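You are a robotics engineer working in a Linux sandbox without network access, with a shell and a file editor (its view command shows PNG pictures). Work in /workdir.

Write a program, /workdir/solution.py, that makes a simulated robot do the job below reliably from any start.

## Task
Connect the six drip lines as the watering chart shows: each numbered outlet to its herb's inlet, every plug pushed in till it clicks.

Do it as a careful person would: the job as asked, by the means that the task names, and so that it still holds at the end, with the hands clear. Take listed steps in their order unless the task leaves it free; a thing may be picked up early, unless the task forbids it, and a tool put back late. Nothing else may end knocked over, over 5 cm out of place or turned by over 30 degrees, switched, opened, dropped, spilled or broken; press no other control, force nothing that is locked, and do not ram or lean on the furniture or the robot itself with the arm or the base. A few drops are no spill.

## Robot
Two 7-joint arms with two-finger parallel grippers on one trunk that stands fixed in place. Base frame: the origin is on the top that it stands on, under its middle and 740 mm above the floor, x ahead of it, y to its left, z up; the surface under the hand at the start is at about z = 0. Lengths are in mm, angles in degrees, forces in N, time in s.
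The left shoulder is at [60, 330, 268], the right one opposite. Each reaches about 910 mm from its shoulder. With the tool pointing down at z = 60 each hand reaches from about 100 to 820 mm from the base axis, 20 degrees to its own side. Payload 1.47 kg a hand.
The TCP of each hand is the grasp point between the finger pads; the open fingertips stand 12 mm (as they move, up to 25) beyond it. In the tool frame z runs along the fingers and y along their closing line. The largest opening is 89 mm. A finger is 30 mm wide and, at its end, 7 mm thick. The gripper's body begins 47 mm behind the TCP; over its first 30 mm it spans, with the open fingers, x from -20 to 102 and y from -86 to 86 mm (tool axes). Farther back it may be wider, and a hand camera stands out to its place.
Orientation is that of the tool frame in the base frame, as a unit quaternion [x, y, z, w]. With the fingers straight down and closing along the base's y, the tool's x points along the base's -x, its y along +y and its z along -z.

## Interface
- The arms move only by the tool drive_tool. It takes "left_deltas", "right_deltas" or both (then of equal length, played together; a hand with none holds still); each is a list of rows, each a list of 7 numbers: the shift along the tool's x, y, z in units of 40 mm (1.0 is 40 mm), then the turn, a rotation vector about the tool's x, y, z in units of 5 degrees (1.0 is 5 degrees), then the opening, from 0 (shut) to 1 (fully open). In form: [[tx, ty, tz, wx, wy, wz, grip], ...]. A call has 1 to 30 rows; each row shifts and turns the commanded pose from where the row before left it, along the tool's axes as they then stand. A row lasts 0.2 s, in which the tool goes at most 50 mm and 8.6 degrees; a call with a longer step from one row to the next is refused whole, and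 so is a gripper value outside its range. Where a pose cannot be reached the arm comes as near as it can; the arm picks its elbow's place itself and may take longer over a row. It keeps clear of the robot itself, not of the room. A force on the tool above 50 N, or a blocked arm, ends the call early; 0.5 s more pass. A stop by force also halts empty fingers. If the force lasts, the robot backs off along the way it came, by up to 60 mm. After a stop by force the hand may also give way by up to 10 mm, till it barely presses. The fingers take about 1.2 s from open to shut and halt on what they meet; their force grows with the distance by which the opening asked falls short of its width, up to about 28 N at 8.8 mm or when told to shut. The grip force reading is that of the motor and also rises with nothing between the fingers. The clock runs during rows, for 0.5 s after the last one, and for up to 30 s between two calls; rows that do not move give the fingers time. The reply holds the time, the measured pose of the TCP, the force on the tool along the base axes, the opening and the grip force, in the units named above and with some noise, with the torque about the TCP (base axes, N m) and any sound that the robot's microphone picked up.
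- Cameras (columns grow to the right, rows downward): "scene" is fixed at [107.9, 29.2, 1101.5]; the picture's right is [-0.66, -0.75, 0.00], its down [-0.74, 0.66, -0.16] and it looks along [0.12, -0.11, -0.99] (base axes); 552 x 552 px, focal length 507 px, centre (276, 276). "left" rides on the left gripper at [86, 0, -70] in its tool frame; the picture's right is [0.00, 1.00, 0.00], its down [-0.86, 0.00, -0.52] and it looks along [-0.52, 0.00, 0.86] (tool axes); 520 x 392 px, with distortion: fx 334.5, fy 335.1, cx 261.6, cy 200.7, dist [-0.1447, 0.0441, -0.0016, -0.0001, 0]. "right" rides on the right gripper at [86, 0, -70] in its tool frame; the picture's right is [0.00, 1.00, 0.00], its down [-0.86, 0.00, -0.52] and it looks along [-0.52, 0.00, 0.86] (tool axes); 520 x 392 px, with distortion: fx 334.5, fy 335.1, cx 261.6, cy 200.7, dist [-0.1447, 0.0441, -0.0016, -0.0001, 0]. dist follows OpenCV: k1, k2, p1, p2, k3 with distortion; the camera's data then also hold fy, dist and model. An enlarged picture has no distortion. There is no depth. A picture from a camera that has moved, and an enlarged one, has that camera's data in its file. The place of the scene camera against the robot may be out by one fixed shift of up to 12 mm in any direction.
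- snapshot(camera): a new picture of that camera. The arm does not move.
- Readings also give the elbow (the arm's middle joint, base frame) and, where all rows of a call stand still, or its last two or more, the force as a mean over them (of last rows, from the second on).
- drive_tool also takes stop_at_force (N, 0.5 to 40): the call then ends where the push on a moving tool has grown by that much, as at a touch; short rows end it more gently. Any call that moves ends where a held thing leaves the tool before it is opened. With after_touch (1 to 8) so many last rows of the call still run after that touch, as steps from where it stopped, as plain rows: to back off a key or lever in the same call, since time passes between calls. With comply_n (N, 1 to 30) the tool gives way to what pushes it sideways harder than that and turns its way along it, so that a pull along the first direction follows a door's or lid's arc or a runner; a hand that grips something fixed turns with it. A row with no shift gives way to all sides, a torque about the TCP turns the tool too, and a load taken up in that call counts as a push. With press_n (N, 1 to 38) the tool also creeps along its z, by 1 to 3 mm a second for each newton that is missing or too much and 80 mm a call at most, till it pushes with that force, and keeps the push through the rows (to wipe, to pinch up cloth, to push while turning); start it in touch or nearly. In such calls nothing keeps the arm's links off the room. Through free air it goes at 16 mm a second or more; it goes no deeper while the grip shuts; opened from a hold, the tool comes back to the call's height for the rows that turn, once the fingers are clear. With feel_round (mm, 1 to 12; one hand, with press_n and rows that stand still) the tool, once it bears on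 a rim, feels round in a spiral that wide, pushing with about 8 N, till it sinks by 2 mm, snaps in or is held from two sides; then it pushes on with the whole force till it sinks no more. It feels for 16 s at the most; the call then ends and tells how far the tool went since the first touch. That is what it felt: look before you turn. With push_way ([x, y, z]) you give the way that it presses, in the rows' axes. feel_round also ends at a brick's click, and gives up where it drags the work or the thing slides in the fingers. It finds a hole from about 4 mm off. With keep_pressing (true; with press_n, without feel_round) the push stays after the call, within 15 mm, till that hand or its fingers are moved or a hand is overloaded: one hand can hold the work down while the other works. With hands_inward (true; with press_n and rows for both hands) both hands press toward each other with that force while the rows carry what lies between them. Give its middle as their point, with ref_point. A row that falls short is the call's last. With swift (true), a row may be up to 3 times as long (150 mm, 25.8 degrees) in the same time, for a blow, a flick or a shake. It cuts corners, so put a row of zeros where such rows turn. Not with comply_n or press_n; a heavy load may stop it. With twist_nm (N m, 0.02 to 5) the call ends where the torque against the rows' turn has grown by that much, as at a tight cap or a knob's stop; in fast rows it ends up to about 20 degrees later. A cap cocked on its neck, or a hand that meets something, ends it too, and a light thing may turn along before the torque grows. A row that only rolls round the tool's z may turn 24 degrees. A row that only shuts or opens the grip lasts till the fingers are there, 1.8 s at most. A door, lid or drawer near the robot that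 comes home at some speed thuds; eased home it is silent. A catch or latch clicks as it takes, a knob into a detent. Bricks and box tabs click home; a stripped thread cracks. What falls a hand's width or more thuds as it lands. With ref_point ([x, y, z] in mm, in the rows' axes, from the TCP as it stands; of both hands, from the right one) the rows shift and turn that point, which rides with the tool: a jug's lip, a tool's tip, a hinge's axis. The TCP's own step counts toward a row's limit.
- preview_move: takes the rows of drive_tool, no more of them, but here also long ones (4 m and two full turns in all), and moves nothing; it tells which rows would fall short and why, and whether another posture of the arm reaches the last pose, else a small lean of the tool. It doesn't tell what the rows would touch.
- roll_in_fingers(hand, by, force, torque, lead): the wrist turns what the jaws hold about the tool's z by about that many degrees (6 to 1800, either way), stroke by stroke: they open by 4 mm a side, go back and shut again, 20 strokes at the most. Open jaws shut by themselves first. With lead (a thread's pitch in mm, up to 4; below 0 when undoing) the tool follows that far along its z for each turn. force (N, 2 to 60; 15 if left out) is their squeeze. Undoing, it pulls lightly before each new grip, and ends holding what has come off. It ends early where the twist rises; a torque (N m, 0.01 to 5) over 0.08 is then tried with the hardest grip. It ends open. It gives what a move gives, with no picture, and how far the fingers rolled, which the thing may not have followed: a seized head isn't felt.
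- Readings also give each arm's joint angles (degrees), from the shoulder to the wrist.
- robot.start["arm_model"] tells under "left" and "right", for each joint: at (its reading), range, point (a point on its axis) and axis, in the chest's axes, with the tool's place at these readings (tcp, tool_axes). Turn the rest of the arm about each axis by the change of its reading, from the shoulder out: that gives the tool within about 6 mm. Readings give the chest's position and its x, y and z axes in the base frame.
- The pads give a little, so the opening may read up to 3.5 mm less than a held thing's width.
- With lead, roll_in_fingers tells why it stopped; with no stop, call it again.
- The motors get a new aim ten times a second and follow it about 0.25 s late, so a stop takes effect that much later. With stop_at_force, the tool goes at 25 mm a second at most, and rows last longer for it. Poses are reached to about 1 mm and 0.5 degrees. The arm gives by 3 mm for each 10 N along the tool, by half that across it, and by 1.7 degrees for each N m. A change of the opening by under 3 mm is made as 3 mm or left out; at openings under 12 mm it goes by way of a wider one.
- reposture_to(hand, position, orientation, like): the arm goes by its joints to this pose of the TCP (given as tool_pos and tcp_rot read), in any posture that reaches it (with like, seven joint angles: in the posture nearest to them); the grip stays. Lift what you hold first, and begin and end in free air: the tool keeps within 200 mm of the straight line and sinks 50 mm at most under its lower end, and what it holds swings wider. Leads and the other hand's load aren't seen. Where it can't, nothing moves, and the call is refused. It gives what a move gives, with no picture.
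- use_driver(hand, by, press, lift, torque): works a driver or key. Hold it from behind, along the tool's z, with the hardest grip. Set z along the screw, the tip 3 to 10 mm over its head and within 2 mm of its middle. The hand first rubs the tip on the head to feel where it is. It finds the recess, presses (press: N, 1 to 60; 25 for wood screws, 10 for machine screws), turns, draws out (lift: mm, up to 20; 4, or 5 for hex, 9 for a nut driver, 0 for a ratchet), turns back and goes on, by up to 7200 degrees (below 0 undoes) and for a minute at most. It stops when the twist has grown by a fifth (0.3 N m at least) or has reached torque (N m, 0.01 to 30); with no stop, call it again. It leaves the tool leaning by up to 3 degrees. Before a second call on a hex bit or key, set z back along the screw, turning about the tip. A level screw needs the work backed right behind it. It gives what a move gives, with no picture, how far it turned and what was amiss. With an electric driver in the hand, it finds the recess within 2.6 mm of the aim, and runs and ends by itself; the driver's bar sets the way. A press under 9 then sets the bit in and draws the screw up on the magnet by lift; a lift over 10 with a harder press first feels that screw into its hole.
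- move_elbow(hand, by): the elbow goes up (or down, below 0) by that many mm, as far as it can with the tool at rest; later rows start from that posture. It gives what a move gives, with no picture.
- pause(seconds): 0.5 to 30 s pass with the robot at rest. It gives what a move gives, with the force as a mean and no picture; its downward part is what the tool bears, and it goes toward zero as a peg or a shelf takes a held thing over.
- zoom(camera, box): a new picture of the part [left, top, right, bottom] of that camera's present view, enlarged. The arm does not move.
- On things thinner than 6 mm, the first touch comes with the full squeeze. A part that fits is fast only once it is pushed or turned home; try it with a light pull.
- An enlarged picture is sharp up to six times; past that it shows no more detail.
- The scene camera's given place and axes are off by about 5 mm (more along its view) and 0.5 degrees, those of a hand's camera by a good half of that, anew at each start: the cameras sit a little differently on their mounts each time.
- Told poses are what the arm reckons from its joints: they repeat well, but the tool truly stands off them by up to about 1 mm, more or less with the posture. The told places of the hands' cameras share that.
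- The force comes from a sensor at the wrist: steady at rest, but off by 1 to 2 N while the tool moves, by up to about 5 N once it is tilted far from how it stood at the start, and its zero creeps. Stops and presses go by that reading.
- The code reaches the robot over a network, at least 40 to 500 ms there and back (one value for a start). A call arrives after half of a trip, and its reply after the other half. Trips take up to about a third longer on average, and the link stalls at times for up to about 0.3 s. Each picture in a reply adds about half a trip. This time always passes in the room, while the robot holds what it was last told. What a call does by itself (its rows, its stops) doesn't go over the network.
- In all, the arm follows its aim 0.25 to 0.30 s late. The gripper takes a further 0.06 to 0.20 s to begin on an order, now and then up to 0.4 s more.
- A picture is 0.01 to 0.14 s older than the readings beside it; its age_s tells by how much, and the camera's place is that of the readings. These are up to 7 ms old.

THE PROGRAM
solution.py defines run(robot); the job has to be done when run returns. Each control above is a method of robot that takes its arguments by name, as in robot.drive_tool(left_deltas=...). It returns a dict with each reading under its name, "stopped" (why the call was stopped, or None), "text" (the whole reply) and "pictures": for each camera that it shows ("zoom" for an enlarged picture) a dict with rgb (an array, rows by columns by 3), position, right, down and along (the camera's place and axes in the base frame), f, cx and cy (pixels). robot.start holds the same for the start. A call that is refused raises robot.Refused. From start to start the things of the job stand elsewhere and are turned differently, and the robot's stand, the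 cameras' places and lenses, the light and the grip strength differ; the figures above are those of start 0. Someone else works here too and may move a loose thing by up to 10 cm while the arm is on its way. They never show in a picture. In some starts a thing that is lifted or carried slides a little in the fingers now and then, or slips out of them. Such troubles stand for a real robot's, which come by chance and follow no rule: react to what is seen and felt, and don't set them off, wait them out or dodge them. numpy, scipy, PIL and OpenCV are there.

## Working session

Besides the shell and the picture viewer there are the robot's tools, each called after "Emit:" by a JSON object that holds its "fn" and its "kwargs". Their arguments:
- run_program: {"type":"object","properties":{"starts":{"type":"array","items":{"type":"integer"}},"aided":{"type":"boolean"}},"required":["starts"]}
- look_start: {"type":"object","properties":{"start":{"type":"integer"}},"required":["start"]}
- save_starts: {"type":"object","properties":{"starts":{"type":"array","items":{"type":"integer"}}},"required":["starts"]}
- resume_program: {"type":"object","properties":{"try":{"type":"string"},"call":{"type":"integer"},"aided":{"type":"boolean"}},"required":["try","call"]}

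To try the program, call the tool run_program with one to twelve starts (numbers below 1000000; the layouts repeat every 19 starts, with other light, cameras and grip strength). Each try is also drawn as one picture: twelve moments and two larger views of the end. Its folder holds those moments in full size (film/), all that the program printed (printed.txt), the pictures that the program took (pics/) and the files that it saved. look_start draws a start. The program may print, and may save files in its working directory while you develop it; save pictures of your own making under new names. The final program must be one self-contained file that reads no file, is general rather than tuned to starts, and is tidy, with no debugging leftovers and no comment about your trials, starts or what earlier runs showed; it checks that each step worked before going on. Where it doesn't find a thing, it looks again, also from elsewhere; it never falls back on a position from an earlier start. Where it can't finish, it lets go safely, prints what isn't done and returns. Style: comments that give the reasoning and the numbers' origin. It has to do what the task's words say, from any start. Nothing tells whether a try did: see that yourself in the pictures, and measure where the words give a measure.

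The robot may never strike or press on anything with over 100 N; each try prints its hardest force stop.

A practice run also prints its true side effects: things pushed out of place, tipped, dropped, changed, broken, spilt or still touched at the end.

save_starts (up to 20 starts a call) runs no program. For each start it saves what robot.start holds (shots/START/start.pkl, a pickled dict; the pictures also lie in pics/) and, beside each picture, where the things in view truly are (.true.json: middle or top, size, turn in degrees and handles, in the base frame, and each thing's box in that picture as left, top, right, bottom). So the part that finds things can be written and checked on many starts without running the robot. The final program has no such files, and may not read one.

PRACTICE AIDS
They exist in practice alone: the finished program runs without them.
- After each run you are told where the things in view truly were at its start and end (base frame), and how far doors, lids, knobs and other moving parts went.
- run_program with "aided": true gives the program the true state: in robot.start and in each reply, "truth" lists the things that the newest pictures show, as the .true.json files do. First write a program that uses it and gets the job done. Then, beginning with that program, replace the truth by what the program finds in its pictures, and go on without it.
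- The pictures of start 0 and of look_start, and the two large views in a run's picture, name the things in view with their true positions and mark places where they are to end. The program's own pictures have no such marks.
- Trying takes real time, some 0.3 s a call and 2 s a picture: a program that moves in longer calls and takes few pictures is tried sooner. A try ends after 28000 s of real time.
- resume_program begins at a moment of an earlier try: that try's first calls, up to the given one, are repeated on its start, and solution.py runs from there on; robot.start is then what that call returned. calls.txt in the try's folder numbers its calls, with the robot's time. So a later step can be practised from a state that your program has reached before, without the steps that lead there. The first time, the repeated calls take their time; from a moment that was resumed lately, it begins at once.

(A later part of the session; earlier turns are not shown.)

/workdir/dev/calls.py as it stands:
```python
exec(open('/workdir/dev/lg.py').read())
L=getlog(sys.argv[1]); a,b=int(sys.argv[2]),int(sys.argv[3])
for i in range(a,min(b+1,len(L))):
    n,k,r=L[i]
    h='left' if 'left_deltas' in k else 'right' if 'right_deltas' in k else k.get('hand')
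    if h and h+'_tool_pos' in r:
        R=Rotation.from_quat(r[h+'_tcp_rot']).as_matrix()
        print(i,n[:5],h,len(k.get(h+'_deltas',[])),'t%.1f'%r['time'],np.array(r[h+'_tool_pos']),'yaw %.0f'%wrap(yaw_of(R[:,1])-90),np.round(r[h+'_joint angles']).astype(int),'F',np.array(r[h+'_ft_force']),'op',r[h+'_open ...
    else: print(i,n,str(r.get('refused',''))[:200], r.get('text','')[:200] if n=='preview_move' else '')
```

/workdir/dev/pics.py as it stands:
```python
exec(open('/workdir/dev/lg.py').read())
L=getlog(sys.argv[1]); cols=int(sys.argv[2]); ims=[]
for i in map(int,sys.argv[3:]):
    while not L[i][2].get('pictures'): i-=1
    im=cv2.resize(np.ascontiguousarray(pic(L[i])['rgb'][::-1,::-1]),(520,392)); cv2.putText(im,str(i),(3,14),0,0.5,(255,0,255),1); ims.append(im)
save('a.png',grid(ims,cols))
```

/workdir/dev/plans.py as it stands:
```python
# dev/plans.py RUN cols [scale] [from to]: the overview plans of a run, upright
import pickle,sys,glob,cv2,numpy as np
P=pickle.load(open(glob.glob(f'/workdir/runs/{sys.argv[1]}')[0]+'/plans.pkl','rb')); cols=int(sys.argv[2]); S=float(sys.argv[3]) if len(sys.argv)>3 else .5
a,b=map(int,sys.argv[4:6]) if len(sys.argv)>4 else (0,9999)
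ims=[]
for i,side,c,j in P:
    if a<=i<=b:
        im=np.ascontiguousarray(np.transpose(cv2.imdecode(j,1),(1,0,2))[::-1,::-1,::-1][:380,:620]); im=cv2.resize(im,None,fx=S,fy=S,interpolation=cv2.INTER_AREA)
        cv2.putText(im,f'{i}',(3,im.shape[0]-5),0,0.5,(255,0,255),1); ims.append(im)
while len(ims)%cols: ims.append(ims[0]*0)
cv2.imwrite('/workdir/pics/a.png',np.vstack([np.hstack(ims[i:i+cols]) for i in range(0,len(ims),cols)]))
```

```bash
cd /workdir && show(){ echo "== $1"; awk -F'[][]' -v a=$2 -v b=$3 '$2>=a && $2<=b' runs/019_start$1/printed.txt | grep -E "pick|shut|in hand|ring|entered|clicked|Trying|seated" | sed 's/clarity/c/; s/opening/op/' | cut -c1-170; }; show 0 240 275; show 2 535 592; show 7 345 378; show 12 175 210;  show 12 535 566; show 10 92 138
```

```text
== 0
[241] pick [212.3 197.6   8.7] yaw 90.3 pitch 0.1 roll 0.2 c 3.50 lean 0 [ 15.  -37.6  43.5 173.8  29.   45.5 -61.4] true [-0.3  0.4  0.3] tilt 90
[245] shut 16.1 [-0.3  0.6  6.2] 28.7 None
[249] in hand [ 0.3 -0.5  0.5] tip [ 0.2 -0.9  3. ] yaw -0.9 pitch 5.8 roll 5.0 c 2.17 op 15.6 true [-0.9  0.   1.3] tilt 92
[251] in hand [ 1.6 -0.2  0.1] tip [ 1.5  0.2 -1.6] yaw 1.0 pitch -3.9 roll 6.0 c 2.08 op 15.6 true [-2.1  0.1  1.7] tilt 86
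[251] ring [-2.  0.  2.] c 2.50 [  35.1   57.5   42.1   70.2  -38.7   65.7 -100.1]
[253] entered 3.8 [ 3.8 -0.6  0.5] [-2.8  0.5  0.5] False
[257] clicked False depth 8.7 [ 8.7 -2.1 -3.4] [-6.5 -1.1 -0.3]
[260] in hand [-1.3  0.5 -0.1] tip [-1.3  1.2  1.3] yaw 1.6 pitch 3.1 roll 4.9 c 2.06 op 15.6 true [-5.2 -0.2  4.1] tilt 90
[260] ring [-2.1  0.3  1.6] c 2.63 [ 35.9  54.5  40.6  75.  -41.2  62.9 -97. ]
[262] entered 5.7 [ 5.7  0.1 -0.7] [-0.3  0.2 -0.1] False
== 2
[538] pick [268.8 121.4  12.2] yaw 125.2 pitch -13.8 roll -6.9 c 3.78 lean 0 [ 13.1  -8.9  33.9 154.7   6.3  40.  -13.9] true [0.8 0.8 0. ] tilt 76
[542] shut 15.6 [-4.   1.   7.1] 31.8 None
[546] in hand [-3.2  0.5 -0.9] tip [-3.2  0.7  0.2] yaw 0.5 pitch 2.4 roll -3.2 c 2.57 op 16.0 true [-0.2 -0.2 -0.5] tilt 92
[548] in hand [-0.9 -0.2 -0.1] tip [-0.9 -0.1 -0.4] yaw 0.3 pitch -0.6 roll -4.3 c 2.53 op 16.0 true [ 0.8 -0.9 -0.3] tilt 90
[553] Trying again: the orange plug sits badly in the fingers.
[561] pick [268.8 118.8  15.5] yaw 105.0 pitch -27.8 roll 0.7 c 3.53 lean 0 [ 21.3  -9.   27.5 156.1   1.7  38.1 -27.4] true [ 0.4  0.4 -0.1] tilt 62
[565] shut 15.6 [-0.5  0.7  4.1] 33.8 None
[569] in hand [-4.5  0.2 -0.2] tip [-4.5  0.3  1. ] yaw 0.2 pitch 2.9 roll -5.4 c 2.22 op 16.0 true [ 4.2 -0.  -2.5] tilt 97
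[571] in hand [-0.4 -0.   0.1] tip [-0.4  0.   0.1] yaw 0.1 pitch 0.0 roll -5.5 c 2.39 op 16.0 true [ 3.9  0.1 -2.6] tilt 94
[571] ring [-2.1  0.9  1.9] c 2.06 [  23.3   -7.2   -8.1  163.3  -18.1   12.6 -147.4]
[573] entered 2.2 [ 2.2  0.2 -0.2] [-6.1 -0.5  1.2] False
[576] clicked False depth 8.7 [ 8.7  0.2 -2.2] [-2.4  0.2 -3.5]
[579] in hand [-0.9  0.  -0.4] tip [-1.  -0.3 -1.4] yaw -0.7 pitch -2.1 roll -8.6 c 2.26 op 15.6 true [ 1.2 -0.1 -0.3] tilt 89
[579] ring [-1.8  0.9  1.4] c 2.07 [  23.8   -8.    -8.4  163.8  -17.8   13.1 -147.9]
[581] entered 3.1 [ 3.1 -0.2 -0.1] [-2.6  0.1  0.1] False
[590] clicked True depth 12.6 [12.6  0.1  0.6] [-5.5  1.8 -2.9]
== 7
[347] pick [335.  370.8   9.5] yaw 90.6 pitch 1.9 roll -0.0 c 3.59 lean 0 [ 22.  -19.3 -27.8 166.1 -29.3  34.4 -69. ] true [ 0.   1.2 -0.5] tilt 92
[351] shut 16.1 [-3.4  0.   6.3] 29.0 None
[355] in hand [ 0.5  0.9 -0.1] tip [0.5 0.8 0.2] yaw -0.3 pitch 0.7 roll 6.4 c 2.26 op 16.1 true [ 1.3 -0.4  0.7] tilt 90
[355] ring [-1.7  1.   1.5] c 2.08 [  55.4   -9.9  -41.   159.7  -22.3   22.9 -145.3]
[357] entered 3.5 [ 3.5  0.7 -0.3] [-4.3 -0.8  0.9] False
[361] clicked False depth 10.8 [10.8  0.6 -1.7] [-3.   0.2  0.6]
[364] in hand [-2.3 -0.6  0.7] tip [-2.4 -0.4 -2. ] yaw 0.4 pitch -6.2 roll 6.9 c 2.34 op 15.6 true [-1.7 -0.2  1.7] tilt 83
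[366] in hand [-0.6  0.1  0.3] tip [-0.6 -0.1  0.2] yaw -0.6 pitch -0.2 roll 6.4 c 2.23 op 15.6 true [-0.7 -0.6  1.1] tilt 90
[366] ring [-1.4  1.   1.2] c 1.91 [  48.   -11.9  -35.4  163.8  -35.7   16.9 -134.3]
[368] entered 4.6 [ 4.6 -0.2 -0.6] [-1.9  0.4  0.1] False
== 12
[175] pick [252.9 283.3   9.3] yaw 94.3 pitch 0.1 roll 0.3 c 3.91 lean 0 [ 14.8 -36.4  10.8 178.3   0.5  41.2 -62.7] true [ 0.2  0.7 -0.3] tilt 90
[179] shut 16.0 [-3.5 -0.6  7.6] 28.8 None
[183] in hand [-2.6  0.6  0.3] tip [-2.6  1.3 -0. ] yaw 1.7 pitch -0.8 roll -2.2 c 2.43 op 16.0 true [ 1.8 -0.6 -0.9] tilt 90
[185] in hand [1.1 0.2 0.3] tip [ 1.1 -0.8  1.2] yaw -2.2 pitch 2.0 roll 5.9 c 2.36 op 16.0 true [ 1.6 -1.2 -1.1] tilt 91
[185] ring [-1.   0.4  0.6] c 1.97 [  35.1   33.8   25.1  104.   -29.4   44.  -104.6]
[187] entered 0.7 [ 0.7 -0.3  0.3] [-7.5  3.4  3.1] False
[192] clicked False depth 8.7 [ 8.7  0.  -0.6] [-4.5 -1.7 -1.2]
[195] in hand [-1.6  0.   0.6] tip [-1.6 -0.7  0.1] yaw -1.7 pitch -1.2 roll 5.7 c 2.61 op 16.0 true [ 0.5 -1.3  0.4] tilt 88
[195] ring [-3.1  0.7  1.8] c 2.24 [  34.    34.2   26.1  103.1  -26.9   45.4 -104.4]
[197] entered 3.7 [ 3.7 -0.8 -0.6] [-2.8  0.9 -0.5] False
[207] clicked True depth 13.3 [13.3 -0.5 -1.1] [-6.4 -2.4 -2.4]
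[210] seated? outlet 6 from the left yellow [-1.6  0.3  1. ] c 3.56
== 12
[536] pick [ 291.8 -355.1    9.8] yaw -100.3 pitch 0.6 roll -25.7 c 2.95 lean 0 [ 14.  -28.2 -15.9 173.2 -24.3  38.  -60.1] true [0.4 1.1 0.1] tilt 90
[540] shut 14.0 [-0.6  2.7  7.4] 29.0 None
[544] in hand [-1.1  0.4  0.1] tip [-1.1 -0.3  0.1] yaw -1.5 pitch 0.1 roll -28.7 c 1.76 op 14.0 true [-0.3  0.1 -0. ] tilt 89
[544] ring [-3.6  1.   2.7] c 2.04 [  54.9  -30.2  -84.5  154.7  -53.7   33.8 -164. ]
[546] entered -0.9 [-0.9  0.2  0.3] [-0.7  1.2  2.7] True
[549] clicked False depth -0.1 [-0.1  0.4  1.8] [-0.1  0.3 -0.3]
[552] in hand [-0.8  0.1  0.5] tip [-0.8 -0.   0.5] yaw -0.3 pitch -0.1 roll 29.4 c 2.10 op 14.0 true [ 0.  -0.2 -0.4] tilt 90
[552] ring [-2.9  1.1  2.3] c 2.06 [  54.9  -30.9  -84.6  154.3  -53.6   34.4 -165.8]
[554] entered 3.8 [ 3.8  0.2 -0.7] [-2.1  0.7  1. ] False
[563] clicked True depth 13.1 [13.1  0.1 -0.8] [-1.1 -0.2 -4.4]
[566] seated? inlet 6 from the left green [-1.4  2.1  1.2] c 3.21
== 10
[95] pick [371.7 230.9   9.2] yaw 86.3 pitch 0.5 roll -0.2 c 4.15 lean 0 [  8.1  -6.1  14.9 155.1  -9.1  33.5 -63.1] 
[99] shut 15.9 [-1.7  0.7  6.2] 29.0 None
[103] in hand [-2.1  0.7  0.9] tip [-2.1  0.4  0.8] yaw -0.6 pitch -0.2 roll 6.1 c 2.52 op 15.9 
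[103] ring [-2.  -0.7 -0.3] c 2.01 [  29.1   31.1   29.5  108.8  -30.8   43.1 -102.4]
[105] entered 1.3 [ 1.3  0.  -0.2] [-5.4  1.6  2.4] False
[110] clicked False depth 8.7 [ 8.7  0.1 -1.4] [-4.9 -2.8 -1.5]
[113] in hand [-1.7 -0.6 -0.3] tip [-1.8 -1.4 -1.2] yaw -2.0 pitch -2.0 roll 22.2 c 2.82 op 14.5 
[115] in hand [-0.3 -0.5 -0.2] tip [-0.4 -0.3  0.4] yaw 0.3 pitch 1.4 roll 15.0 c 3.16 op 14.5 
[115] ring [-0.7 -0.8 -0.8] c 1.90 [ 30.9  30.6  28.  109.2 -32.9  42.8 -97.7]
[117] entered 0.5 [ 0.5 -0.8  0.5] [-8.4  1.7  3.6] False
[121] clicked False depth 8.7 [ 8.7 -1.  -1.6] [-4.7 -2.9 -1. ]
[124] in hand [-0.8  0.7  0.2] tip [-0.8  0.2 -1.3] yaw -1.0 pitch -3.5 roll 26.1 c 2.98 op 14.5 
[124] ring [-0.7 -0.8 -0.9] c 1.96 [ 29.7  30.6  29.3 108.8 -31.   43.9 -99.7]
[126] entered 3.5 [ 3.5  0.1 -0.5] [-2.9 -0.7 -0.8] False
```

```bash
cd /workdir && for s in 0 2 10 12 16; do echo == $s; grep -B5 "sits badly" runs/019_start$s/printed.txt | grep -E "pick|shut|in hand|Trying" | sed 's/clarity/c/; s/opening/op/' | cut -c1-170; done; python3 - <<'E'
import re,glob,numpy as np
for f in sorted(glob.glob('/workdir/runs/019_*/printed.txt')):
    t=open(f).read()
    c=np.array([[float(v) for v in m.split()] for m in re.findall(r'clicked True depth \S+ \[([^\]]+)\]',t)])
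    s=np.array([[float(v) for v in m[0].split()]+[float(m[1])] for m in re.findall(r'seated\?.*?\[([^\]]+)\] clarity (\S+)',t)])
    print(f.split('/')[-2],'clicked',c.mean(0).round(1),c.std(0).round(1),'seated',s.mean(0).round(1),s.min(0).round(1),s.max(0).round(1))
E
```

```text
== 0
[70] in hand [-8.7 -0.6 -0.7] tip [-8.7 -1.9 -0.9] yaw -3.0 pitch -0.4 roll -13.2 c 2.56 op 16.1 
[72] in hand [ 1.6  1.  -0.6] tip [ 1.6  1.6 -0.1] yaw 1.5 pitch 1.1 roll -6.1 c 3.14 op 16.1 
[77] Trying again: the white plug sits badly in the fingers.
== 2
[538] pick [268.8 121.4  12.2] yaw 125.2 pitch -13.8 roll -6.9 c 3.78 lean 0 [ 13.1  -8.9  33.9 154.7   6.3  40.  -13.9] true [0.8 0.8 0. ] tilt 76
[542] shut 15.6 [-4.   1.   7.1] 31.8 None
[546] in hand [-3.2  0.5 -0.9] tip [-3.2  0.7  0.2] yaw 0.5 pitch 2.4 roll -3.2 c 2.57 op 16.0 true [-0.2 -0.2 -0.5] tilt 92
[548] in hand [-0.9 -0.2 -0.1] tip [-0.9 -0.1 -0.4] yaw 0.3 pitch -0.6 roll -4.3 c 2.53 op 16.0 true [ 0.8 -0.9 -0.3] tilt 90
[553] Trying again: the orange plug sits badly in the fingers.
[750] pick [329.8 280.5  10.4] yaw 104.5 pitch -0.1 roll -22.8 c 3.25 lean 0 [  7.3 -15.1   9.6 163.4  -6.7  35.4 -53.1] true [ 0.5  0.5 -0.4] tilt 90
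[754] shut 14.0 [3.1 3.9 4.7] 32.6 None
[758] in hand [0.5 0.3 0.8] tip [ 0.3 -0.5  3.6] yaw -1.9 pitch 6.5 roll 28.2 c 2.23 op 13.6 true [-1.1 -0.9  0.7] tilt 97
[760] in hand [-0.1  0.1  0.4] tip [-0.1  0.1  0.5] yaw -0.1 pitch 0.1 roll 27.3 c 2.10 op 13.6 true [-0.1 -0.7  0.1] tilt 91
[765] Trying again: the green plug sits badly in the fingers.
== 10
[43] shut 15.9 [-1.3  1.   5.6] 29.0 None
[47] in hand [-7.5  0.1  0.7] tip [-7.7  0.1 -1.6] yaw -0.1 pitch -5.3 roll -22.8 c 2.94 op 13.9 
[49] in hand [ 3.  -0.2  0.3] tip [ 2.8  0.2 -2.5] yaw 1.0 pitch -6.4 roll -23.3 c 3.11 op 13.9 
[51] in hand [-1.7  0.   0.6] tip [-1.7 -0.2  0.1] yaw -0.5 pitch -1.3 roll -21.0 c 3.16 op 13.9 
[56] Trying again: the white plug sits badly in the fingers.
[410] pick [278.6 140.2   9.2] yaw 89.2 pitch 0.6 roll 0.3 c 3.37 lean 0 [-13.8 -20.   63.7 158.5  21.8  38.  -60.5] true [ 0.3  0.8 -0.2] tilt 90
[414] shut 15.9 [7.2 2.  5.5] 30.1 None
[418] in hand [3.2 0.2 0.4] tip [ 2.9 -0.1  4. ] yaw -0.8 pitch 8.4 roll 4.0 c 2.63 op 15.9 true [-2.   0.1  1.2] tilt 97
[420] in hand [ 0.1  0.  -0.2] tip [ 0.1  0.1 -0.3] yaw 0.1 pitch -0.2 roll 3.2 c 2.58 op 15.9 true [-1.8 -0.5  1.8] tilt 89
[425] Trying again: the yellow plug sits badly in the fingers.
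== 12
[343] pick [ 308.4 -389.1    8.2] yaw -131.3 pitch 0.9 roll 0.2 c 4.04 lean 0 [  8.7 -19.4 -18.5 166.4 -20.   37.3 -41. ] 
[347] shut 16.0 [-0.8 -0.8  6.2] 28.9 None
[351] in hand [-1.9 -0.5  0.8] tip [-1.9 -0.2  1.7] yaw 0.7 pitch 2.1 roll -3.8 c 2.61 op 16.0 
[353] in hand [-0.6 -0.1 -0.1] tip [-0.6 -0.3 -0.2] yaw -0.4 pitch -0.2 roll -4.0 c 2.48 op 16.0 
[358] Trying again: the white plug sits badly in the fingers.
== 16
[451] pick [210.  -14.5   9.8] yaw 86.8 pitch 1.7 roll 11.3 c 2.90 lean 0 [ 139.1  -57.2  -84.9  154.5  -73.3   56.2 -155.2] true [-1.   0.5  0.1] tilt 92
[456] shut 14.4 [ 0.1 -0.8  2.3] 29.7 None
[460] in hand [1.2 0.1 0.5] tip [ 1.2 -0.4  1.8] yaw -1.2 pitch 2.9 roll 26.5 c 2.13 op 14.4 true [-0.3 -0.2  0.5] tilt 92
[466] Trying again: the green plug sits badly in the fingers.
019_start0 clicked [15.1  0.2 -0.8] [4.1 0.3 0.8] seated [0.2 0.1 0.8 3.4] [-1.3 -1.  -0.3  2.7] [1.8 1.  1.9 4.2]
019_start10 clicked [13.6 -0.1 -0.8] [1.3 0.2 0.6] seated [-0.7 -0.6 -0.1  3.4] [-2.6 -1.9 -1.4  2.6] [1.2 0.9 1.  4.4]
019_start11 clicked [13.2 -0.1 -0.7] [0.6 0.4 0.3] seated [ 0.4 -0.2 -0.1  3.5] [-0.9 -0.8 -0.7  3.1] [1.5 0.4 1.  4.1]
019_start12 clicked [13.7  0.1 -1. ] [0.9 0.3 0.3] seated [-0.7  0.2  0.3  3.4] [-1.6 -0.6 -0.5  2.8] [0.1 2.1 1.2 4.2]
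019_start16 clicked [13.5  0.3 -1.1] [0.5 0.2 0.3] seated [-0.7  0.2  0.6  3.4] [-1.5 -0.3 -0.4  2.8] [1.2 1.1 1.4 4. ]
019_start2 clicked [12.7  0.1 -0.6] [0.9 0.3 0.5] seated [ 0.   0.4 -0.2  3.5] [-1.6 -0.4 -1.   2.9] [1.4 1.4 1.  4.4]
019_start3 clicked [13.1 -0.4 -0.7] [1.2 0.5 0.6] seated [ 0.  -1.  -0.1  3.3] [-4.1 -2.1 -2.1  2.5] [ 2.2 -0.1  1.8  3.9]
019_start4 clicked [14.2 -0.1 -0.9] [1.1 0.3 0.5] seated [0.8 0.3 0.2 3.4] [-0.7 -0.7 -0.7  2.7] [2.4 0.9 1.1 4. ]
019_start5 clicked [13.1  0.2 -0.8] [1.1 0.4 0.5] seated [-0.9  0.5  0.3  3.2] [-1.8 -1.1 -0.3  2.6] [0.3 2.3 1.1 4.4]
019_start7 clicked [13.8  0.2 -0.7] [1.4 0.4 0.7] seated [0.5 0.3 0.5 3.3] [-2.  -0.5 -0.5  2.6] [2.5 1.  2.  4. ]
019_start8 clicked [13.  -0.2 -0.8] [0.9 0.3 0.6] seated [-0.4 -0.1  0.3  3.1] [-2.1 -1.3 -0.6  2.4] [1.1 1.3 1.5 4.2]
019_start9 clicked [13.7 -0.3 -1.2] [1.3 0.3 0.6] seated [-2.2  0.2  0.6  4. ] [-3.7 -0.9 -0.3  3.6] [-1.2  0.6  1.5  4.3]
```

```bash
cd /workdir; python3 dev/calls.py 019_start12 570 599 | cut -c1-260; echo; python3 dev/calls.py 019_start16 446 493 | cut -c1-230
```

```text
570 zoom  
571 drive left 8 t868.8 [279.6 402.9 332. ] yaw 90 [  7 -52 -15 138 -11  92 -93] F [ 0.   0.5 -0.1] op 21.2  
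572 repos left 0 t869.8 [279.2 402.4 332.8] yaw 90 [ 16 -54 -20 138 -16  94 -87] F [ 0.   0.4 -0.2] op 21.2  
573 repos left 0 t871.6 [437.1 295.2 503.9] yaw 143 [ 20 -52 -22 136  29  47 -43] F [-0.3  0.5 -0.1] op 21.2  
574 repos left 0 t873.3 [488.5 455.1 582.4] yaw 21 [ 26 -50 -25 135  75   0   0] F [-0.1  0.7  0.1] op 21.2  
575 repos left 0 t874.8 [479.3 529.9 476.7] yaw 7 [ 31 -43 -30 130 105 -27  33] F [0.2 0.6 0.1] op 21.2  
576 repos left 0 t876.3 [399.9 501.3 358. ] yaw 42 [ 37 -36 -34 125 134 -54  67] F [ 0.   0.7 -0.4] op 21.2  
577 repos left 0 t877.8 [283.7 401.5 331.3] yaw 90 [ 43 -29 -39 120 162 -82 100] F [-0.1  0.2 -0.2] op 21.2  
578 drive left 30 t884.5 [299.4 321.8 200.8] yaw -108 [ 98 -58 -59 141 135 -80 -44] F [-0.4  0.2 -0.2] op 21.2  
579 drive left 4 t885.9 [191.8 309.9 124.6] yaw -108 [ 88 -61 -48 168 138 -67 -31] F [0.  0.2 0. ] op 21.2  
580 drive left 1 t886.8 [191.5 309.3 124.7] yaw -108 [ 88 -61 -48 168 138 -67 -30] F [-0.1  0.3 -0.1] op 21.2  
581 zoom  
582 preview_move  left hand would fall short: row 1, 2 (row 1: the arm would meet the robot's body; short by 100.0 mm and 4.0 degrees; another posture of the arm reaches the last pose)
583 preview_move  left hand would fall short: row 1, 2 (row 1: the arm would meet the robot's body; short by 100.0 mm and 5.0 degrees; another posture of the arm reaches the last pose)
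584 preview_move  left hand would fall short: row 1, 2 (row 1: the arm would meet the robot's body; short by 100.0 mm and 7.0 degrees; another posture of the arm reaches the last pose)
585 drive left 30 t899.1 [300.  388.8 199.6] yaw 90 [ 38 -17 -42 135 167 -59  94] F [-0.2  0.3 -0.3] op 88.4  
586 drive left 3 t900.3 [279.2 402.9 333.1] yaw 90 [ 37 -26 -36 119 165 -82  96] F [-0.1  0.  -0.3] op 88.4  
587 repos left 0 t901.3 [283.  401.3 331.7] yaw 90 [ 43 -28 -39 120 163 -82 100] F [-0.3  0.3 -0.1] op 88.4  
588 repos left 0 t903.2 [444.9 532.5 411.2] yaw 21 [ 34 -39 -32 127 120 -41  49] F [-0.2  0.8  0. ] op 88.4  
589 repos left 0 t905.0 [488.8 454.7 582.4] yaw 20 [ 25 -50 -25 135  75   0   0] F [-0.1  0.9 -0.1] op 88.4  
590 repos left 0 t906.7 [436.3 293.4 505.1] yaw 143 [ 21 -52 -22 137  30  46 -43] F [ 0.   0.7 -0.2] op 88.4  
591 repos left 0 t908.5 [279.7 402.8 332.4] yaw 90 [ 17 -54 -20 138 -16  94 -86] F [-0.2  0.2  0. ] op 88.4  
592 drive left 8 t910.8 [290.  256.5 385.3] yaw 90 [ 26 -54 -22 136  12  89 -77] F [-0.2  0.2  0. ] op 88.4  
593 zoom  
594 zoom  
595 drive left 8 t913.8 [279.8 402.6 330.9] yaw 90 [ 17 -54 -21 138 -16  94 -86] F [ 0.   0.2 -0.4] op 88.4  
596 drive right 22 t919.0 [169.2 265.1 114.3] yaw -102 [ 60  37  26  87 -17  63  12] F [0.5 0.  1.1] op 12.8  
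597 zoom  
598 drive right 8 t920.5 [170.  269.5  98.8] yaw -102 [ 60  39  25  87 -18  61  12] F [0.2 0.1 1.1] op 12.8  
599 drive right 6 t921.3 [169.9 269.6  99.1] yaw -102 [ 60  39  25  87 -18  61  12] F [ 0.1 -0.1  1. ] op 12.8  

446 drive right 30 t704.5 [277.7 -38.6 176.4] yaw 88 [ 134  -62  -67  140  -55   79 -171] F [ 0.1 -0.1 -0.3] op 21.6  
447 drive right 3 t705.8 [208.1  14.6 111.6] yaw 88 [ 150  -55  -79  143  -61   66 -157] F [ 0.3 -0.2 -0.4] op 21.6  
448 zoom  
449 preview_move  every row is in reach
450 drive right 2 t707.7 [209.2 -27.1  61.4] yaw 87 [ 139  -57  -85  154  -73   56 -155] F [ 0.2  0.  -0.6] op 21.6  
451 zoom  
452 drive right 2 t709.4 [209.6 -28.2  48. ] yaw 87 [ 140  -58  -88  155  -78   54 -153] F [ 0.3  0.  -0.5] op 21.2  
453 drive right 9 t711.8 [209.5 -27.3  32.9] yaw 87 [ 142  -57  -92  155  -81   52 -152] F [-0.4  0.1  0.2] op 21.2  stopped in row 9 (right hand): the force on the tool changed by as much as was asked; the commanded pose now l
454 drive right 3 t713.1 [209.  -27.9  30.8] yaw 87 [ 142  -57  -93  155  -82   51 -151] F [-0.9  0.1  0.7] op 21.2  stopped in row 3 (right hand): the force on the tool changed by as much as was asked; the commanded pose now l
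455 drive right 1 t714.0 [209.4 -27.9  29.8] yaw 86 [ 142  -57  -93  155  -83   51 -151] F [-0.8 -1.1  3. ] op 21.2  
456 drive right 1 t715.2 [210.1 -27.9  29.7] yaw 86 [ 142  -57  -93  155  -82   51 -151] F [ 0.1 -0.8  2.3] op 14.4  
457 drive right 3 t716.5 [208.8 -27.4  81.3] yaw 87 [ 135  -58  -80  156  -71   57 -156] F [-0.2  0.3 -1. ] op 14.4  
458 drive right 18 t731.2 [ 343.7 -350.8   83. ] yaw -0 [  59  -69  -73  165  -74   69 -134] F [-0.3  0.4 -0.5] op 14.4  
459 drive right 5 t732.9 [ 387.4 -350.    62.2] yaw 0 [  72  -65  -83  156  -79   65 -131] F [-0.1  0.3 -0.6] op 14.4  
460 zoom  
461 drive right 3 t734.5 [ 343.1 -349.9   82.2] yaw 1 [  62  -68  -74  162  -71   71 -136] F [ 0.1  0.1 -0.6] op 14.4  
462 drive right 30 t746.9 [232.7 -84.1  78.9] yaw 72 [ 118  -60  -76  162  -70   59 -151] F [ 0.1  0.  -0.6] op 14.4  
463 drive right 6 t750.0 [209.2 -29.7  77.5] yaw 87 [ 135  -58  -81  156  -71   57 -156] F [ 0.3 -0.6 -0.8] op 14.4  
464 drive right 12 t753.1 [208.9 -29.5  30.6] yaw 86 [ 142  -56  -93  155  -81   51 -151] F [ 0.   0.1 -0.2] op 14.0  
465 drive right 1 t754.1 [209.  -29.5  30.9] yaw 86 [ 142  -56  -93  155  -81   51 -151] F [ 0.1 -0.1  0.1] op 21.2  
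466 drive right 4 t755.6 [209.  -37.   80.4] yaw 86 [ 133  -58  -79  157  -70   57 -157] F [ 0.3  0.1 -0.8] op 20.8  
467 drive right 30 t762.3 [ 295.7 -413.8  232.8] yaw -90 [ 48 -74 -44 150 -43  96 -62] F [ 0.4  0.1 -0.8] op 20.8  
468 drive right 3 t763.5 [ 280.4 -461.6  331.6] yaw -90 [ 49 -71 -37 132 -37 110 -70] F [ 0.2  0.2 -0.4] op 20.8  
469 drive left 8 t765.8 [290.4 258.2 385.1] yaw 90 [ -6 -47  -5 134  27  97 -97] F [-0.6  0.5  0.3] op 88.8  
470 zoom  
471 zoom  
472 drive left 8 t768.9 [278.8 402.8 331.9] yaw 90 [ -14  -49   -2  139   -2   90 -106] F [-0.7  0.3  0.4] op 88.8  
473 drive right 4 t771.5 [ 279.3 -402.4  332.7] yaw -90 [ 51 -68 -32 136 -31 107 -62] F [ 0.3  0.  -0.7] op 88.4  
474 repos right 0 t773.1 [ 279.7 -402.1  332.2] yaw -90 [ 17 -54 -20 138 -16  94 -86] F [-0.1 -0.1 -0.8] op 88.4  
475 drive right 8 t775.4 [ 289.8 -377.3  384.7] yaw -90 [ 23 -51 -36 127   4  99 -91] F [ 0.2  0.2 -0.4] op 88.4  
476 zoom  
477 zoom  
478 drive right 8 t778.4 [ 280.  -462.4  331.9] yaw -90 [ 15 -52 -27 135 -21  94 -94] F [ 0.3 -0.1 -0.5] op 88.4  
479 drive left 20 t784.0 [  98.9 -144.9  112.8] yaw 104 [ 27  24  62 121 -26  54  28] F [-0.1  0.8  0.3] op 20.8  
480 zoom  
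481 preview_move  left hand would fall short: row 1, 2 (row 1: the arm would meet the other arm; short by 39.0 mm and 2.0 degrees; another posture of the arm reaches the last pose)
482 preview_move  left hand would fall short: row 1, 2 (row 1: the arm would meet the robot's body; short by 21.0 mm and 1.0 degrees; another posture of the arm reaches the last pose)
483 preview_move  left hand would fall short: row 1, 2 (row 1: the arm would meet the robot's body; short by 11.0 mm and 1.0 degrees; another posture of the arm reaches the last pose)
484 drive left 20 t789.8 [279.1 402.1 332.6] yaw 90 [ -14  -50   -3  139   -2   90 -106] F [-0.2  0.4  0.3] op 20.8  
485 drive right 8 t792.1 [ 289.8 -376.9  385.2] yaw -90 [ 22 -51 -36 127   4  99 -91] F [ 0.2 -0.3 -0.8] op 88.4  
486 zoom  
487 zoom  
488 drive right 8 t795.2 [ 279.2 -462.4  331.6] yaw -90 [ 14 -52 -27 135 -21  94 -94] F [-0.1  0.  -0.6] op 88.4  
489 drive left 21 t800.3 [ 120.7 -182.5  120.4] yaw 102 [ 32  30  57 110 -29  59  25] F [-0.2  0.3  0.4] op 12.8  
490 drive left 1 t801.2 [ 120.9 -182.3  120.5] yaw 102 [ 32  30  58 111 -29  59  25] F [-0.3  0.6  0.5] op 12.8  
491 zoom  
492 drive left 9 t802.2 [ 120.9 -182.3  120.5] yaw 102 [ 32  30  58 111 -29  59  25] F [-0.1  0.5  0.4] op 12.8  
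493 drive left 9 t803.1 [ 120.9 -182.3  120.5] yaw 102 [ 32  30  58 111 -29  59  25] F [-0.2  0.4  0.4] op 12.8  
```

```bash
cd /workdir && python3 dev/plans.py 019_start16 4 0.55 && grep -E "STEP|Trying" runs/019_start16/printed.txt | head -16 | cut -c1-130
```

```text
[32] STEP t=55 connect white [338. 286.   9.] ('outlet 2 from the left', 'left', False)
[62] STEP t=97 connect orange [ 331. -405.    9.] ('outlet 5 from the left', 'right', False)
[87] STEP t=140 connect orange [323. 295.   9.] ('outlet 4 from the left', 'left', False)
[117] STEP t=183 connect yellow [ 307. -401.    9.] ('outlet 5 from the left', 'right', False)
[147] STEP t=226 connect green [285. 299.   9.] ('outlet 6 from the left', 'left', False)
[179] STEP t=274 connect red [ 204. -412.    9.] ('outlet 3 from the left', 'right', True)
[214] STEP t=327 connect blue [221. 283.   9.] ('inlet 2 from the left', 'left', True)
[248] STEP t=384 connect blue [239. 241.   9.] ('inlet 2 from the left', 'left', False)
[279] STEP t=428 connect green [160. -37.   9.] ('inlet 5 from the left', 'right', True)
[283] Trying again: the right arm fell short.
[294] STEP t=462 connect blue [ 236. -297.    9.] ('outlet 1 from the left', 'right', True)
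[347] STEP t=548 connect yellow [274. 204.   9.] ('inlet 3 from the left', 'left', False)
[379] STEP t=597 connect yellow [281. 163.   9.] ('inlet 3 from the left', 'left', False)
[411] STEP t=646 connect yellow [325. 165.   9.] ('inlet 3 from the left', 'left', False)
[444] STEP t=694 connect green [207. -13.   9.] ('inlet 5 from the left', 'right', False)
[466] Trying again: the green plug sits badly in the fingers.
```

View /workdir/pics/a.png

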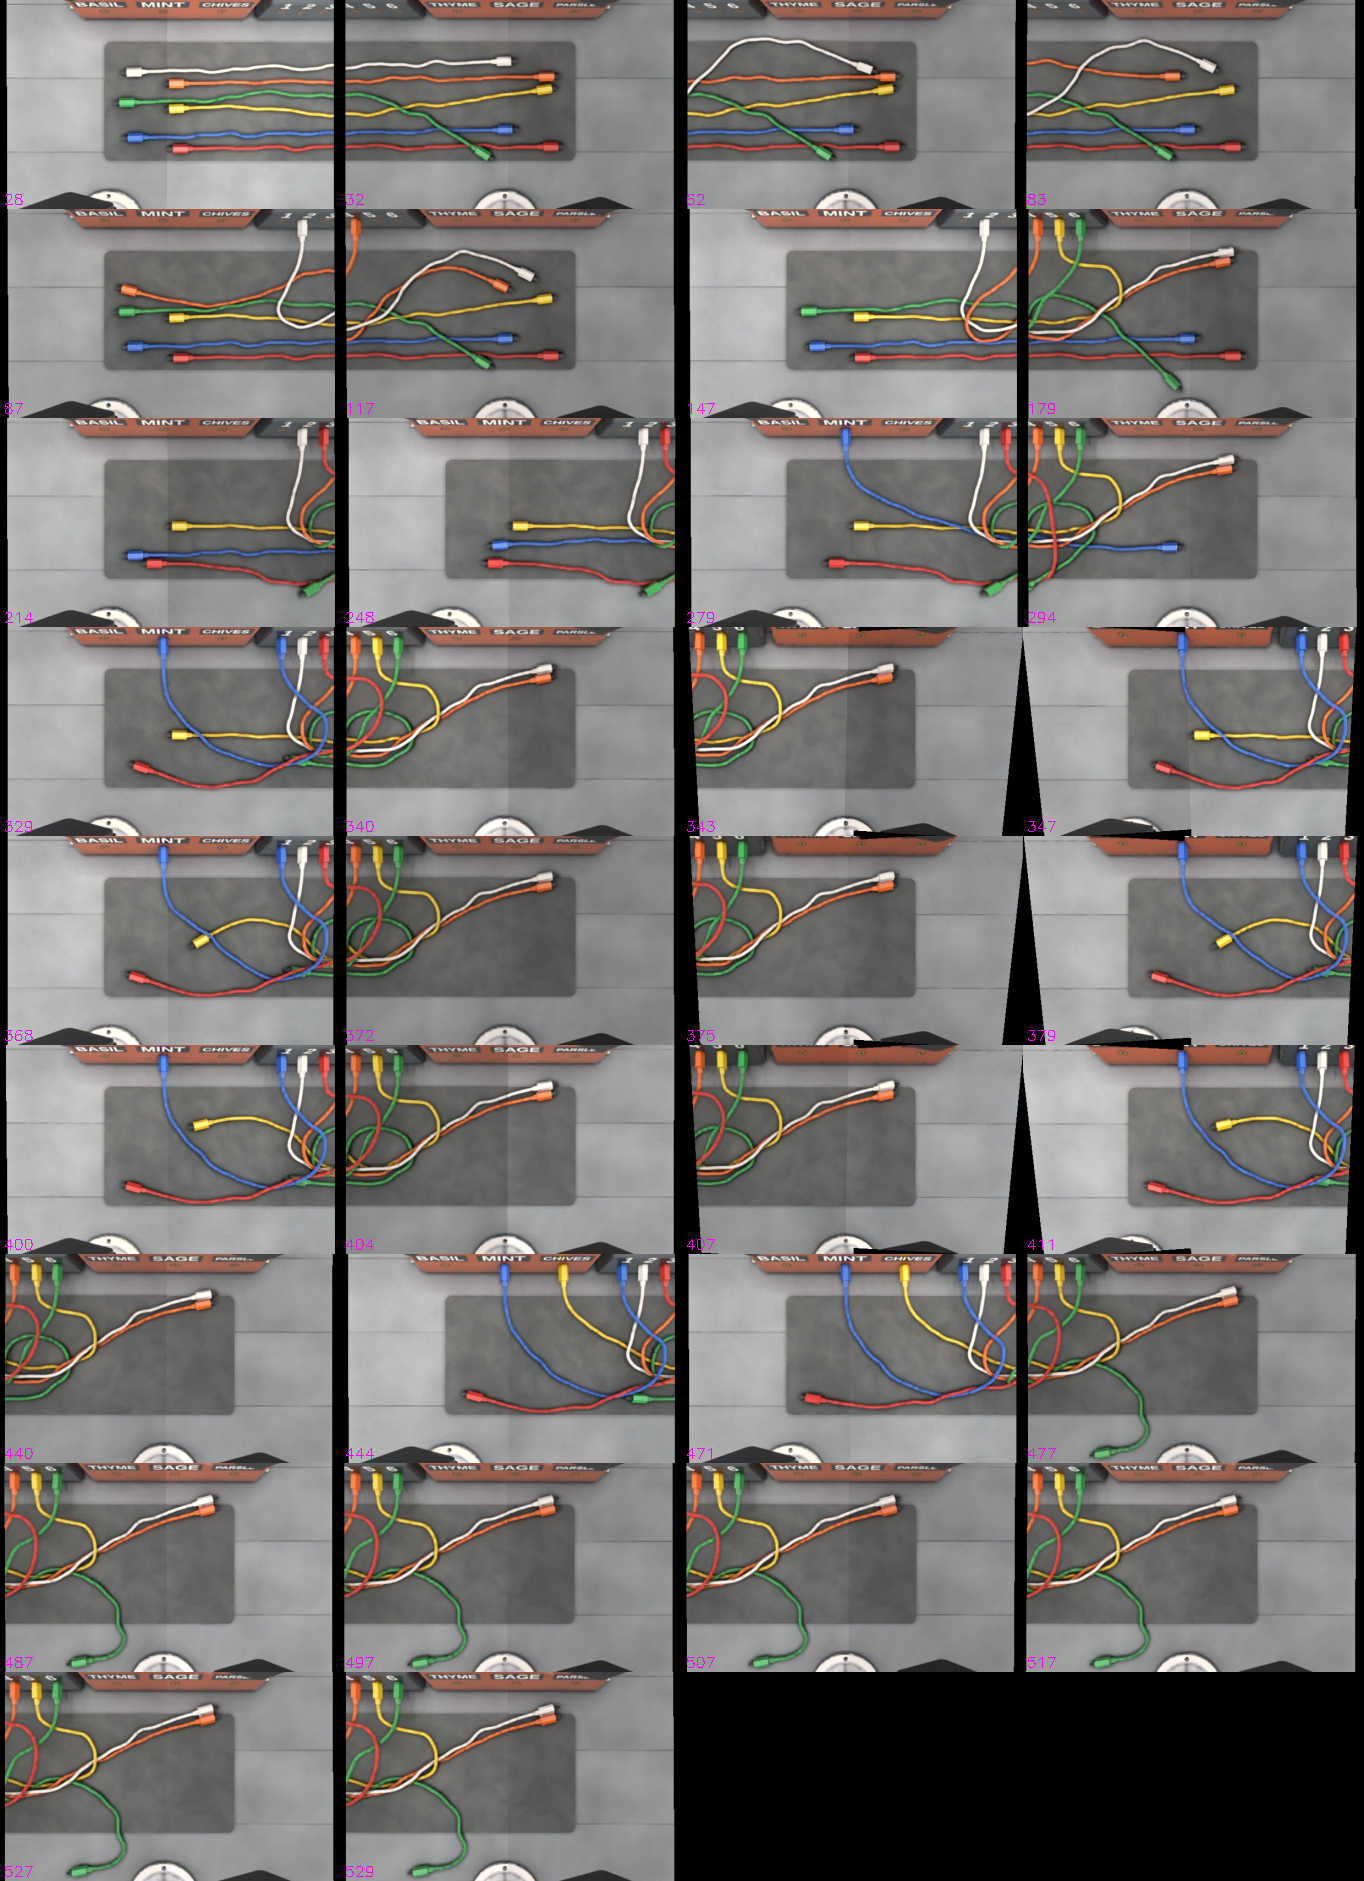

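```bash
cd /workdir && grep -E "STEP|Trying" runs/019_start4/printed.txt | tail -9 | cut -c1-130; python3 dev/calls.py 019_start4 532 537 | cut -c1-200; python3 dev/calls.py 019_start4 604 608 | cut -c1-200; python3 dev/calls.py 019_start16 280 283 | cut -c1-200;  grep -E "STEP|Trying" runs/019_start2/printed.txt | tail -11 | cut -c1-110; python3 dev/plans.py 019_start2 3 0.7 680 924
```

```text
[534] STEP t=755 connect red [223. 366.   9.] ('inlet 2 from the left', 'right', False)
[537] Trying again: the right arm fell short.
[552] STEP t=784 connect orange [349. 363.   9.] ('inlet 3 from the left', 'left', False)
[573] STEP t=820 connect orange [362. 319.   9.] ('inlet 3 from the left', 'left', False)
[605] STEP t=864 connect red [222. 366.   9.] ('inlet 2 from the left', 'right', False)
[608] Trying again: the right arm fell short.
[612] STEP t=882 shift_backward red [222. 366.   9.] ('inlet 2 from the left', 'left', True)
[644] STEP t=939 connect red [262. 344.   9.] ('inlet 2 from the left', 'left', True)
[682] STEP t=993 connect green [ 297. -302.    9.] ('inlet 6 from the left', 'right', False)
532 drive left 7 t755.0 [240.7 234.  352.2] yaw 90 [ 22 -68  -8 147  11  87 -73] F [-0.3 -0.2  0.7] op 88.9  
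533 zoom  
534 zoom  
535 drive left 7 t757.4 [280.7 402.  333.2] yaw 90 [ 15 -53 -19 138 -15  94 -88] F [-0.5 -0.5  0.6] op 88.9  
536 drive right 26 t763.4 [302.9 259.  196.4] yaw 38 [  59   34   13   77   -9   68 -145] F [ 0.   1.  -1.1] op 20.9  
537 drive right 4 t764.1 [302.5 259.  196.5] yaw 38 [  59   33   13   78   -9   68 -145] F [ 0.5  0.8 -0.7] op 20.9  
604 zoom  
605 zoom  
606 drive left 8 t866.7 [280.1 402.3 331.9] yaw 90 [ 15 -53 -19 138 -15  94 -88] F [ 0.1 -1.3  0.6] op 88.9  
607 drive right 27 t872.9 [300.6 260.7 200.3] yaw 39 [  54   34   20   76  -13   69 -143] F [ 0.4  0.6 -0.9] op 20.9  
608 drive right 4 t873.7 [300.2 260.5 200.4] yaw 39 [  54   34   20   77  -13   69 -143] F [ 0.3  0.5 -0.5] op 20.9  
280 drive left 8 t430.6 [279.5 402.9 331.4] yaw 90 [ 14 -53 -19 138 -15  93 -88] F [-0.5  0.1 -0.2] op 88.8  
281 drive right 30 t437.4 [ 299.3 -112.6  198.5] yaw 97 [143 -14 -93 120 167 -59 -41] F [-0.3 -0.1 -0.5] op 20.4  
282 drive right 8 t439.6 [183.8 -27.7 134.7] yaw 120 [176 -36 -89 129 138 -57  -9] F [ 0.  -0.3 -0.4] op 20.4  
283 drive right 2 t440.4 [183.3 -28.  134.6] yaw 120 [176 -36 -89 129 138 -57  -9] F [ 0.  -0.5 -0.3] op 20.4  
[726] STEP t=1204 connect white [ 250. -170.    9.] ('inlet 6 from the left', 'right', False)
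[741] Trying again: stopped in row 14 (right hand): the force on the tool changed by as much as was asked; the
[745] STEP t=1249 connect green [331. 278.   9.] ('inlet 1 from the left', 'left', False)
[765] Trying again: the green plug sits badly in the fingers.
[769] STEP t=1298 connect white [ 313. -180.    9.] ('inlet 6 from the left', 'right', False)
[784] Trying again: stopped in row 9 (right hand): the force on the tool changed by as much as was asked; the 
[798] STEP t=1351 connect green [338. 320.   9.] ('inlet 1 from the left', 'left', False)
[834] STEP t=1406 connect white [ 310. -226.    9.] ('inlet 6 from the left', 'right', False)
[856] STEP t=1452 connect white [ 289. -275.    9.] ('inlet 6 from the left', 'right', False)
[871] Trying again: stopped in row 8 (right hand): the force on the tool changed by as much as was asked; the 
[874] STEP t=1485 connect white [ 288. -276.    9.] ('inlet 6 from the left', 'right', True)
```

View /workdir/pics/a.png

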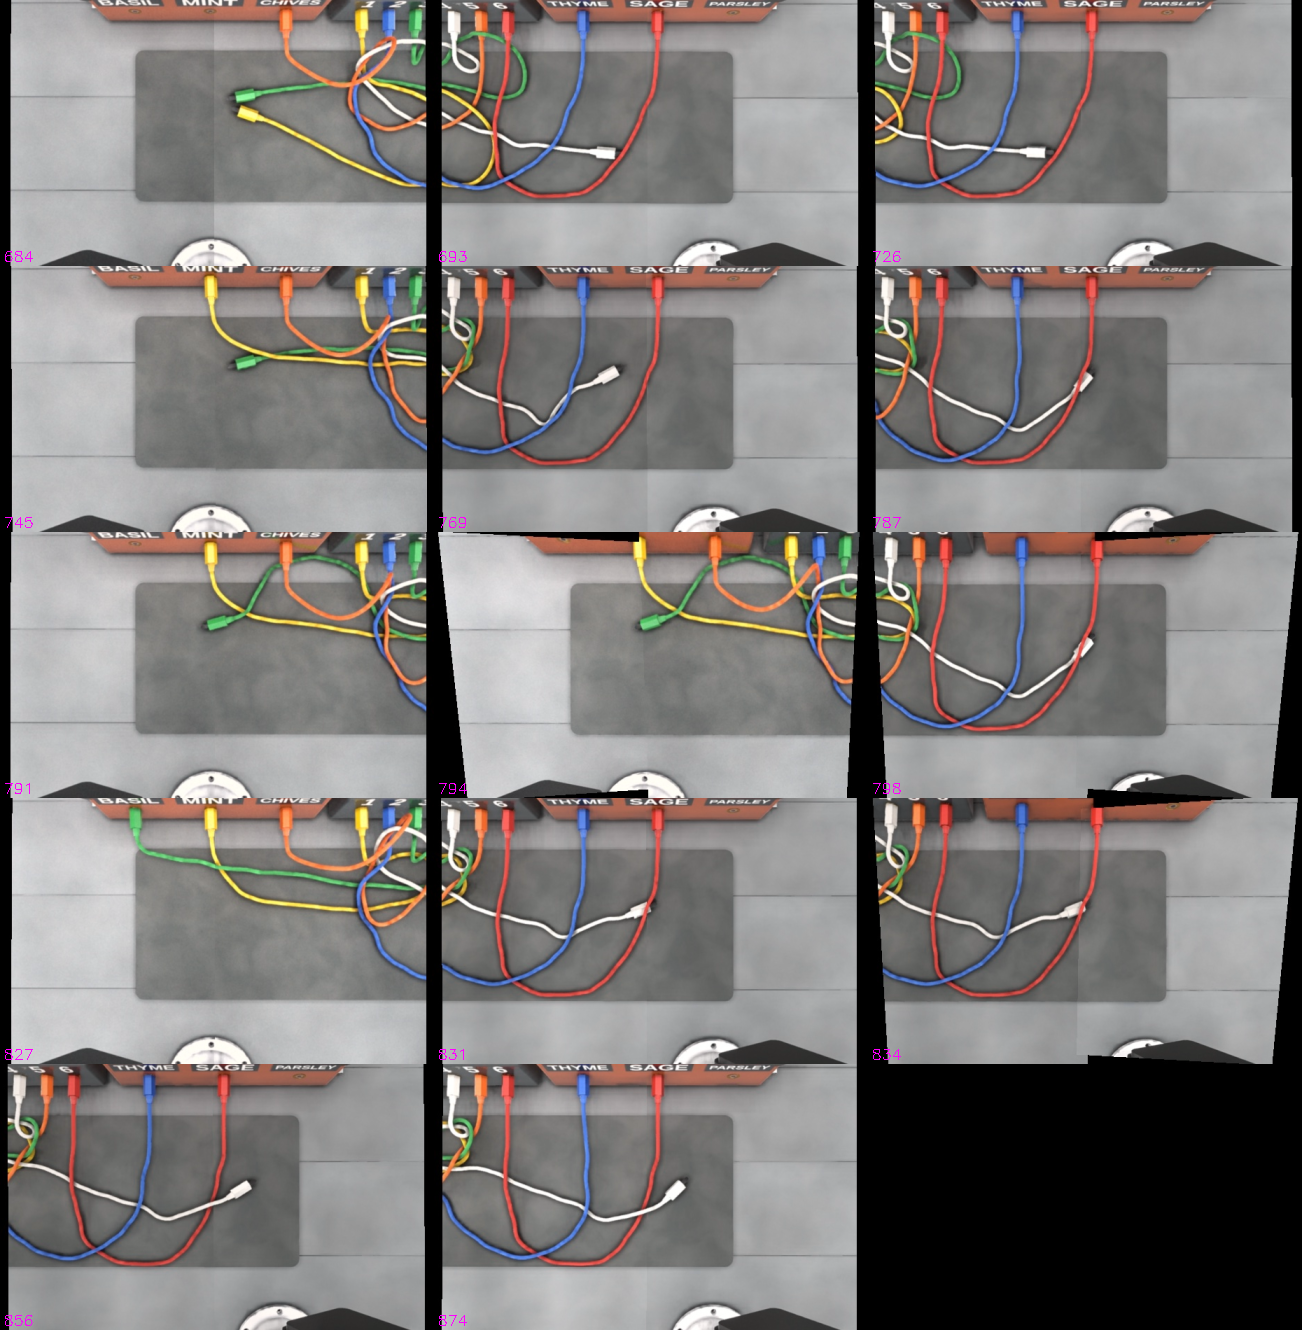

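```bash
cd /workdir && awk -F'[][]' '$2>=58 && $2<=72' runs/019_start0/printed.txt | grep -v loose | cut -c1-150; awk -F'[][]' '$2>=33 && $2<=51' runs/019_start10/printed.txt | grep -v loose| cut -c1-150; python3 dev/pics.py 019_start0 3 62 70 72; cp pics/a.png pics/b.png; python3 dev/pics.py 019_start10 3 39 47 51; python3 -c "
import cv2,numpy as np
cv2.imwrite('pics/a.png',np.vstack([cv2.imread('pics/b.png'),cv2.imread('pics/a.png')]))"
```

```text
[58]    push 10.0 [-25.2   3.5   3.4] [0.3 0.4 0.1] [10.  -0.  -2.1]
[59]    push 11.5 [-26.5   2.    1.4] [ 0.3 -0.1  0.3] [11.5 -0.1 -1.8]
[60]    push 12.4 [-27.5   1.8   0.4] [-0.1  0.1  0.1] [12.4 -0.2 -2. ]
[61]    push 14.5 [-28.3   0.9   0.4] [-0.1  0.2 -0. ] [14.5 -0.2 -2.1]
[62]    push 16.2 [-28.9   1.2   0.8] [-0.2  0.2 -0. ] [16.2  0.1 -2. ]
[63]    push 18.1 [-29.3   1.    0.8] [ 0.3 -0.2  0.2] [18.1 -0.3 -2.3]
[64]    push 20.2 [-28.2  -1.2  -1. ] [0.1 0.3 0. ] [20.2 -0.2 -2.3]
[67] clicked False depth 20.3 [20.3  0.1 -1.6] [-4.7 -4.3 -4.2]
[70] in hand [-8.7 -0.6 -0.7] tip [-8.7 -1.9 -0.9] yaw -3.0 pitch -0.4 roll -13.2 clarity 2.56 opening 16.1 
[72] in hand [ 1.6  1.  -0.6] tip [ 1.6  1.6 -0.1] yaw 1.5 pitch 1.1 roll -6.1 clarity 3.14 opening 16.1 
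[33] STEP t=64 connect white [368. 233.   9.] ('outlet 2 from the left', 'left', False)
[36] close [369.8 230.7   9.1] yaw 90.5 pitch 0.1 roll -0.1 clarity 4.09 
[39] pick [369.4 230.6   9.5] yaw 88.8 pitch 0.9 roll 0.6 clarity 3.18 lean 0 [ 17.7  -5.6   4.9 154.8 -10.8  34.  -57.8] 
[41]    down [ 0.8  1.1 -0.3] [0.  0.1 0.7] True
[43] shut 15.9 [-1.3  1.   5.6] 29.0 None
[47] in hand [-7.5  0.1  0.7] tip [-7.7  0.1 -1.6] yaw -0.1 pitch -5.3 roll -22.8 clarity 2.94 opening 13.9 
[49] in hand [ 3.  -0.2  0.3] tip [ 2.8  0.2 -2.5] yaw 1.0 pitch -6.4 roll -23.3 clarity 3.11 opening 13.9 
[51] in hand [-1.7  0.   0.6] tip [-1.7 -0.2  0.1] yaw -0.5 pitch -1.3 roll -21.0 clarity 3.16 opening 13.9 
```

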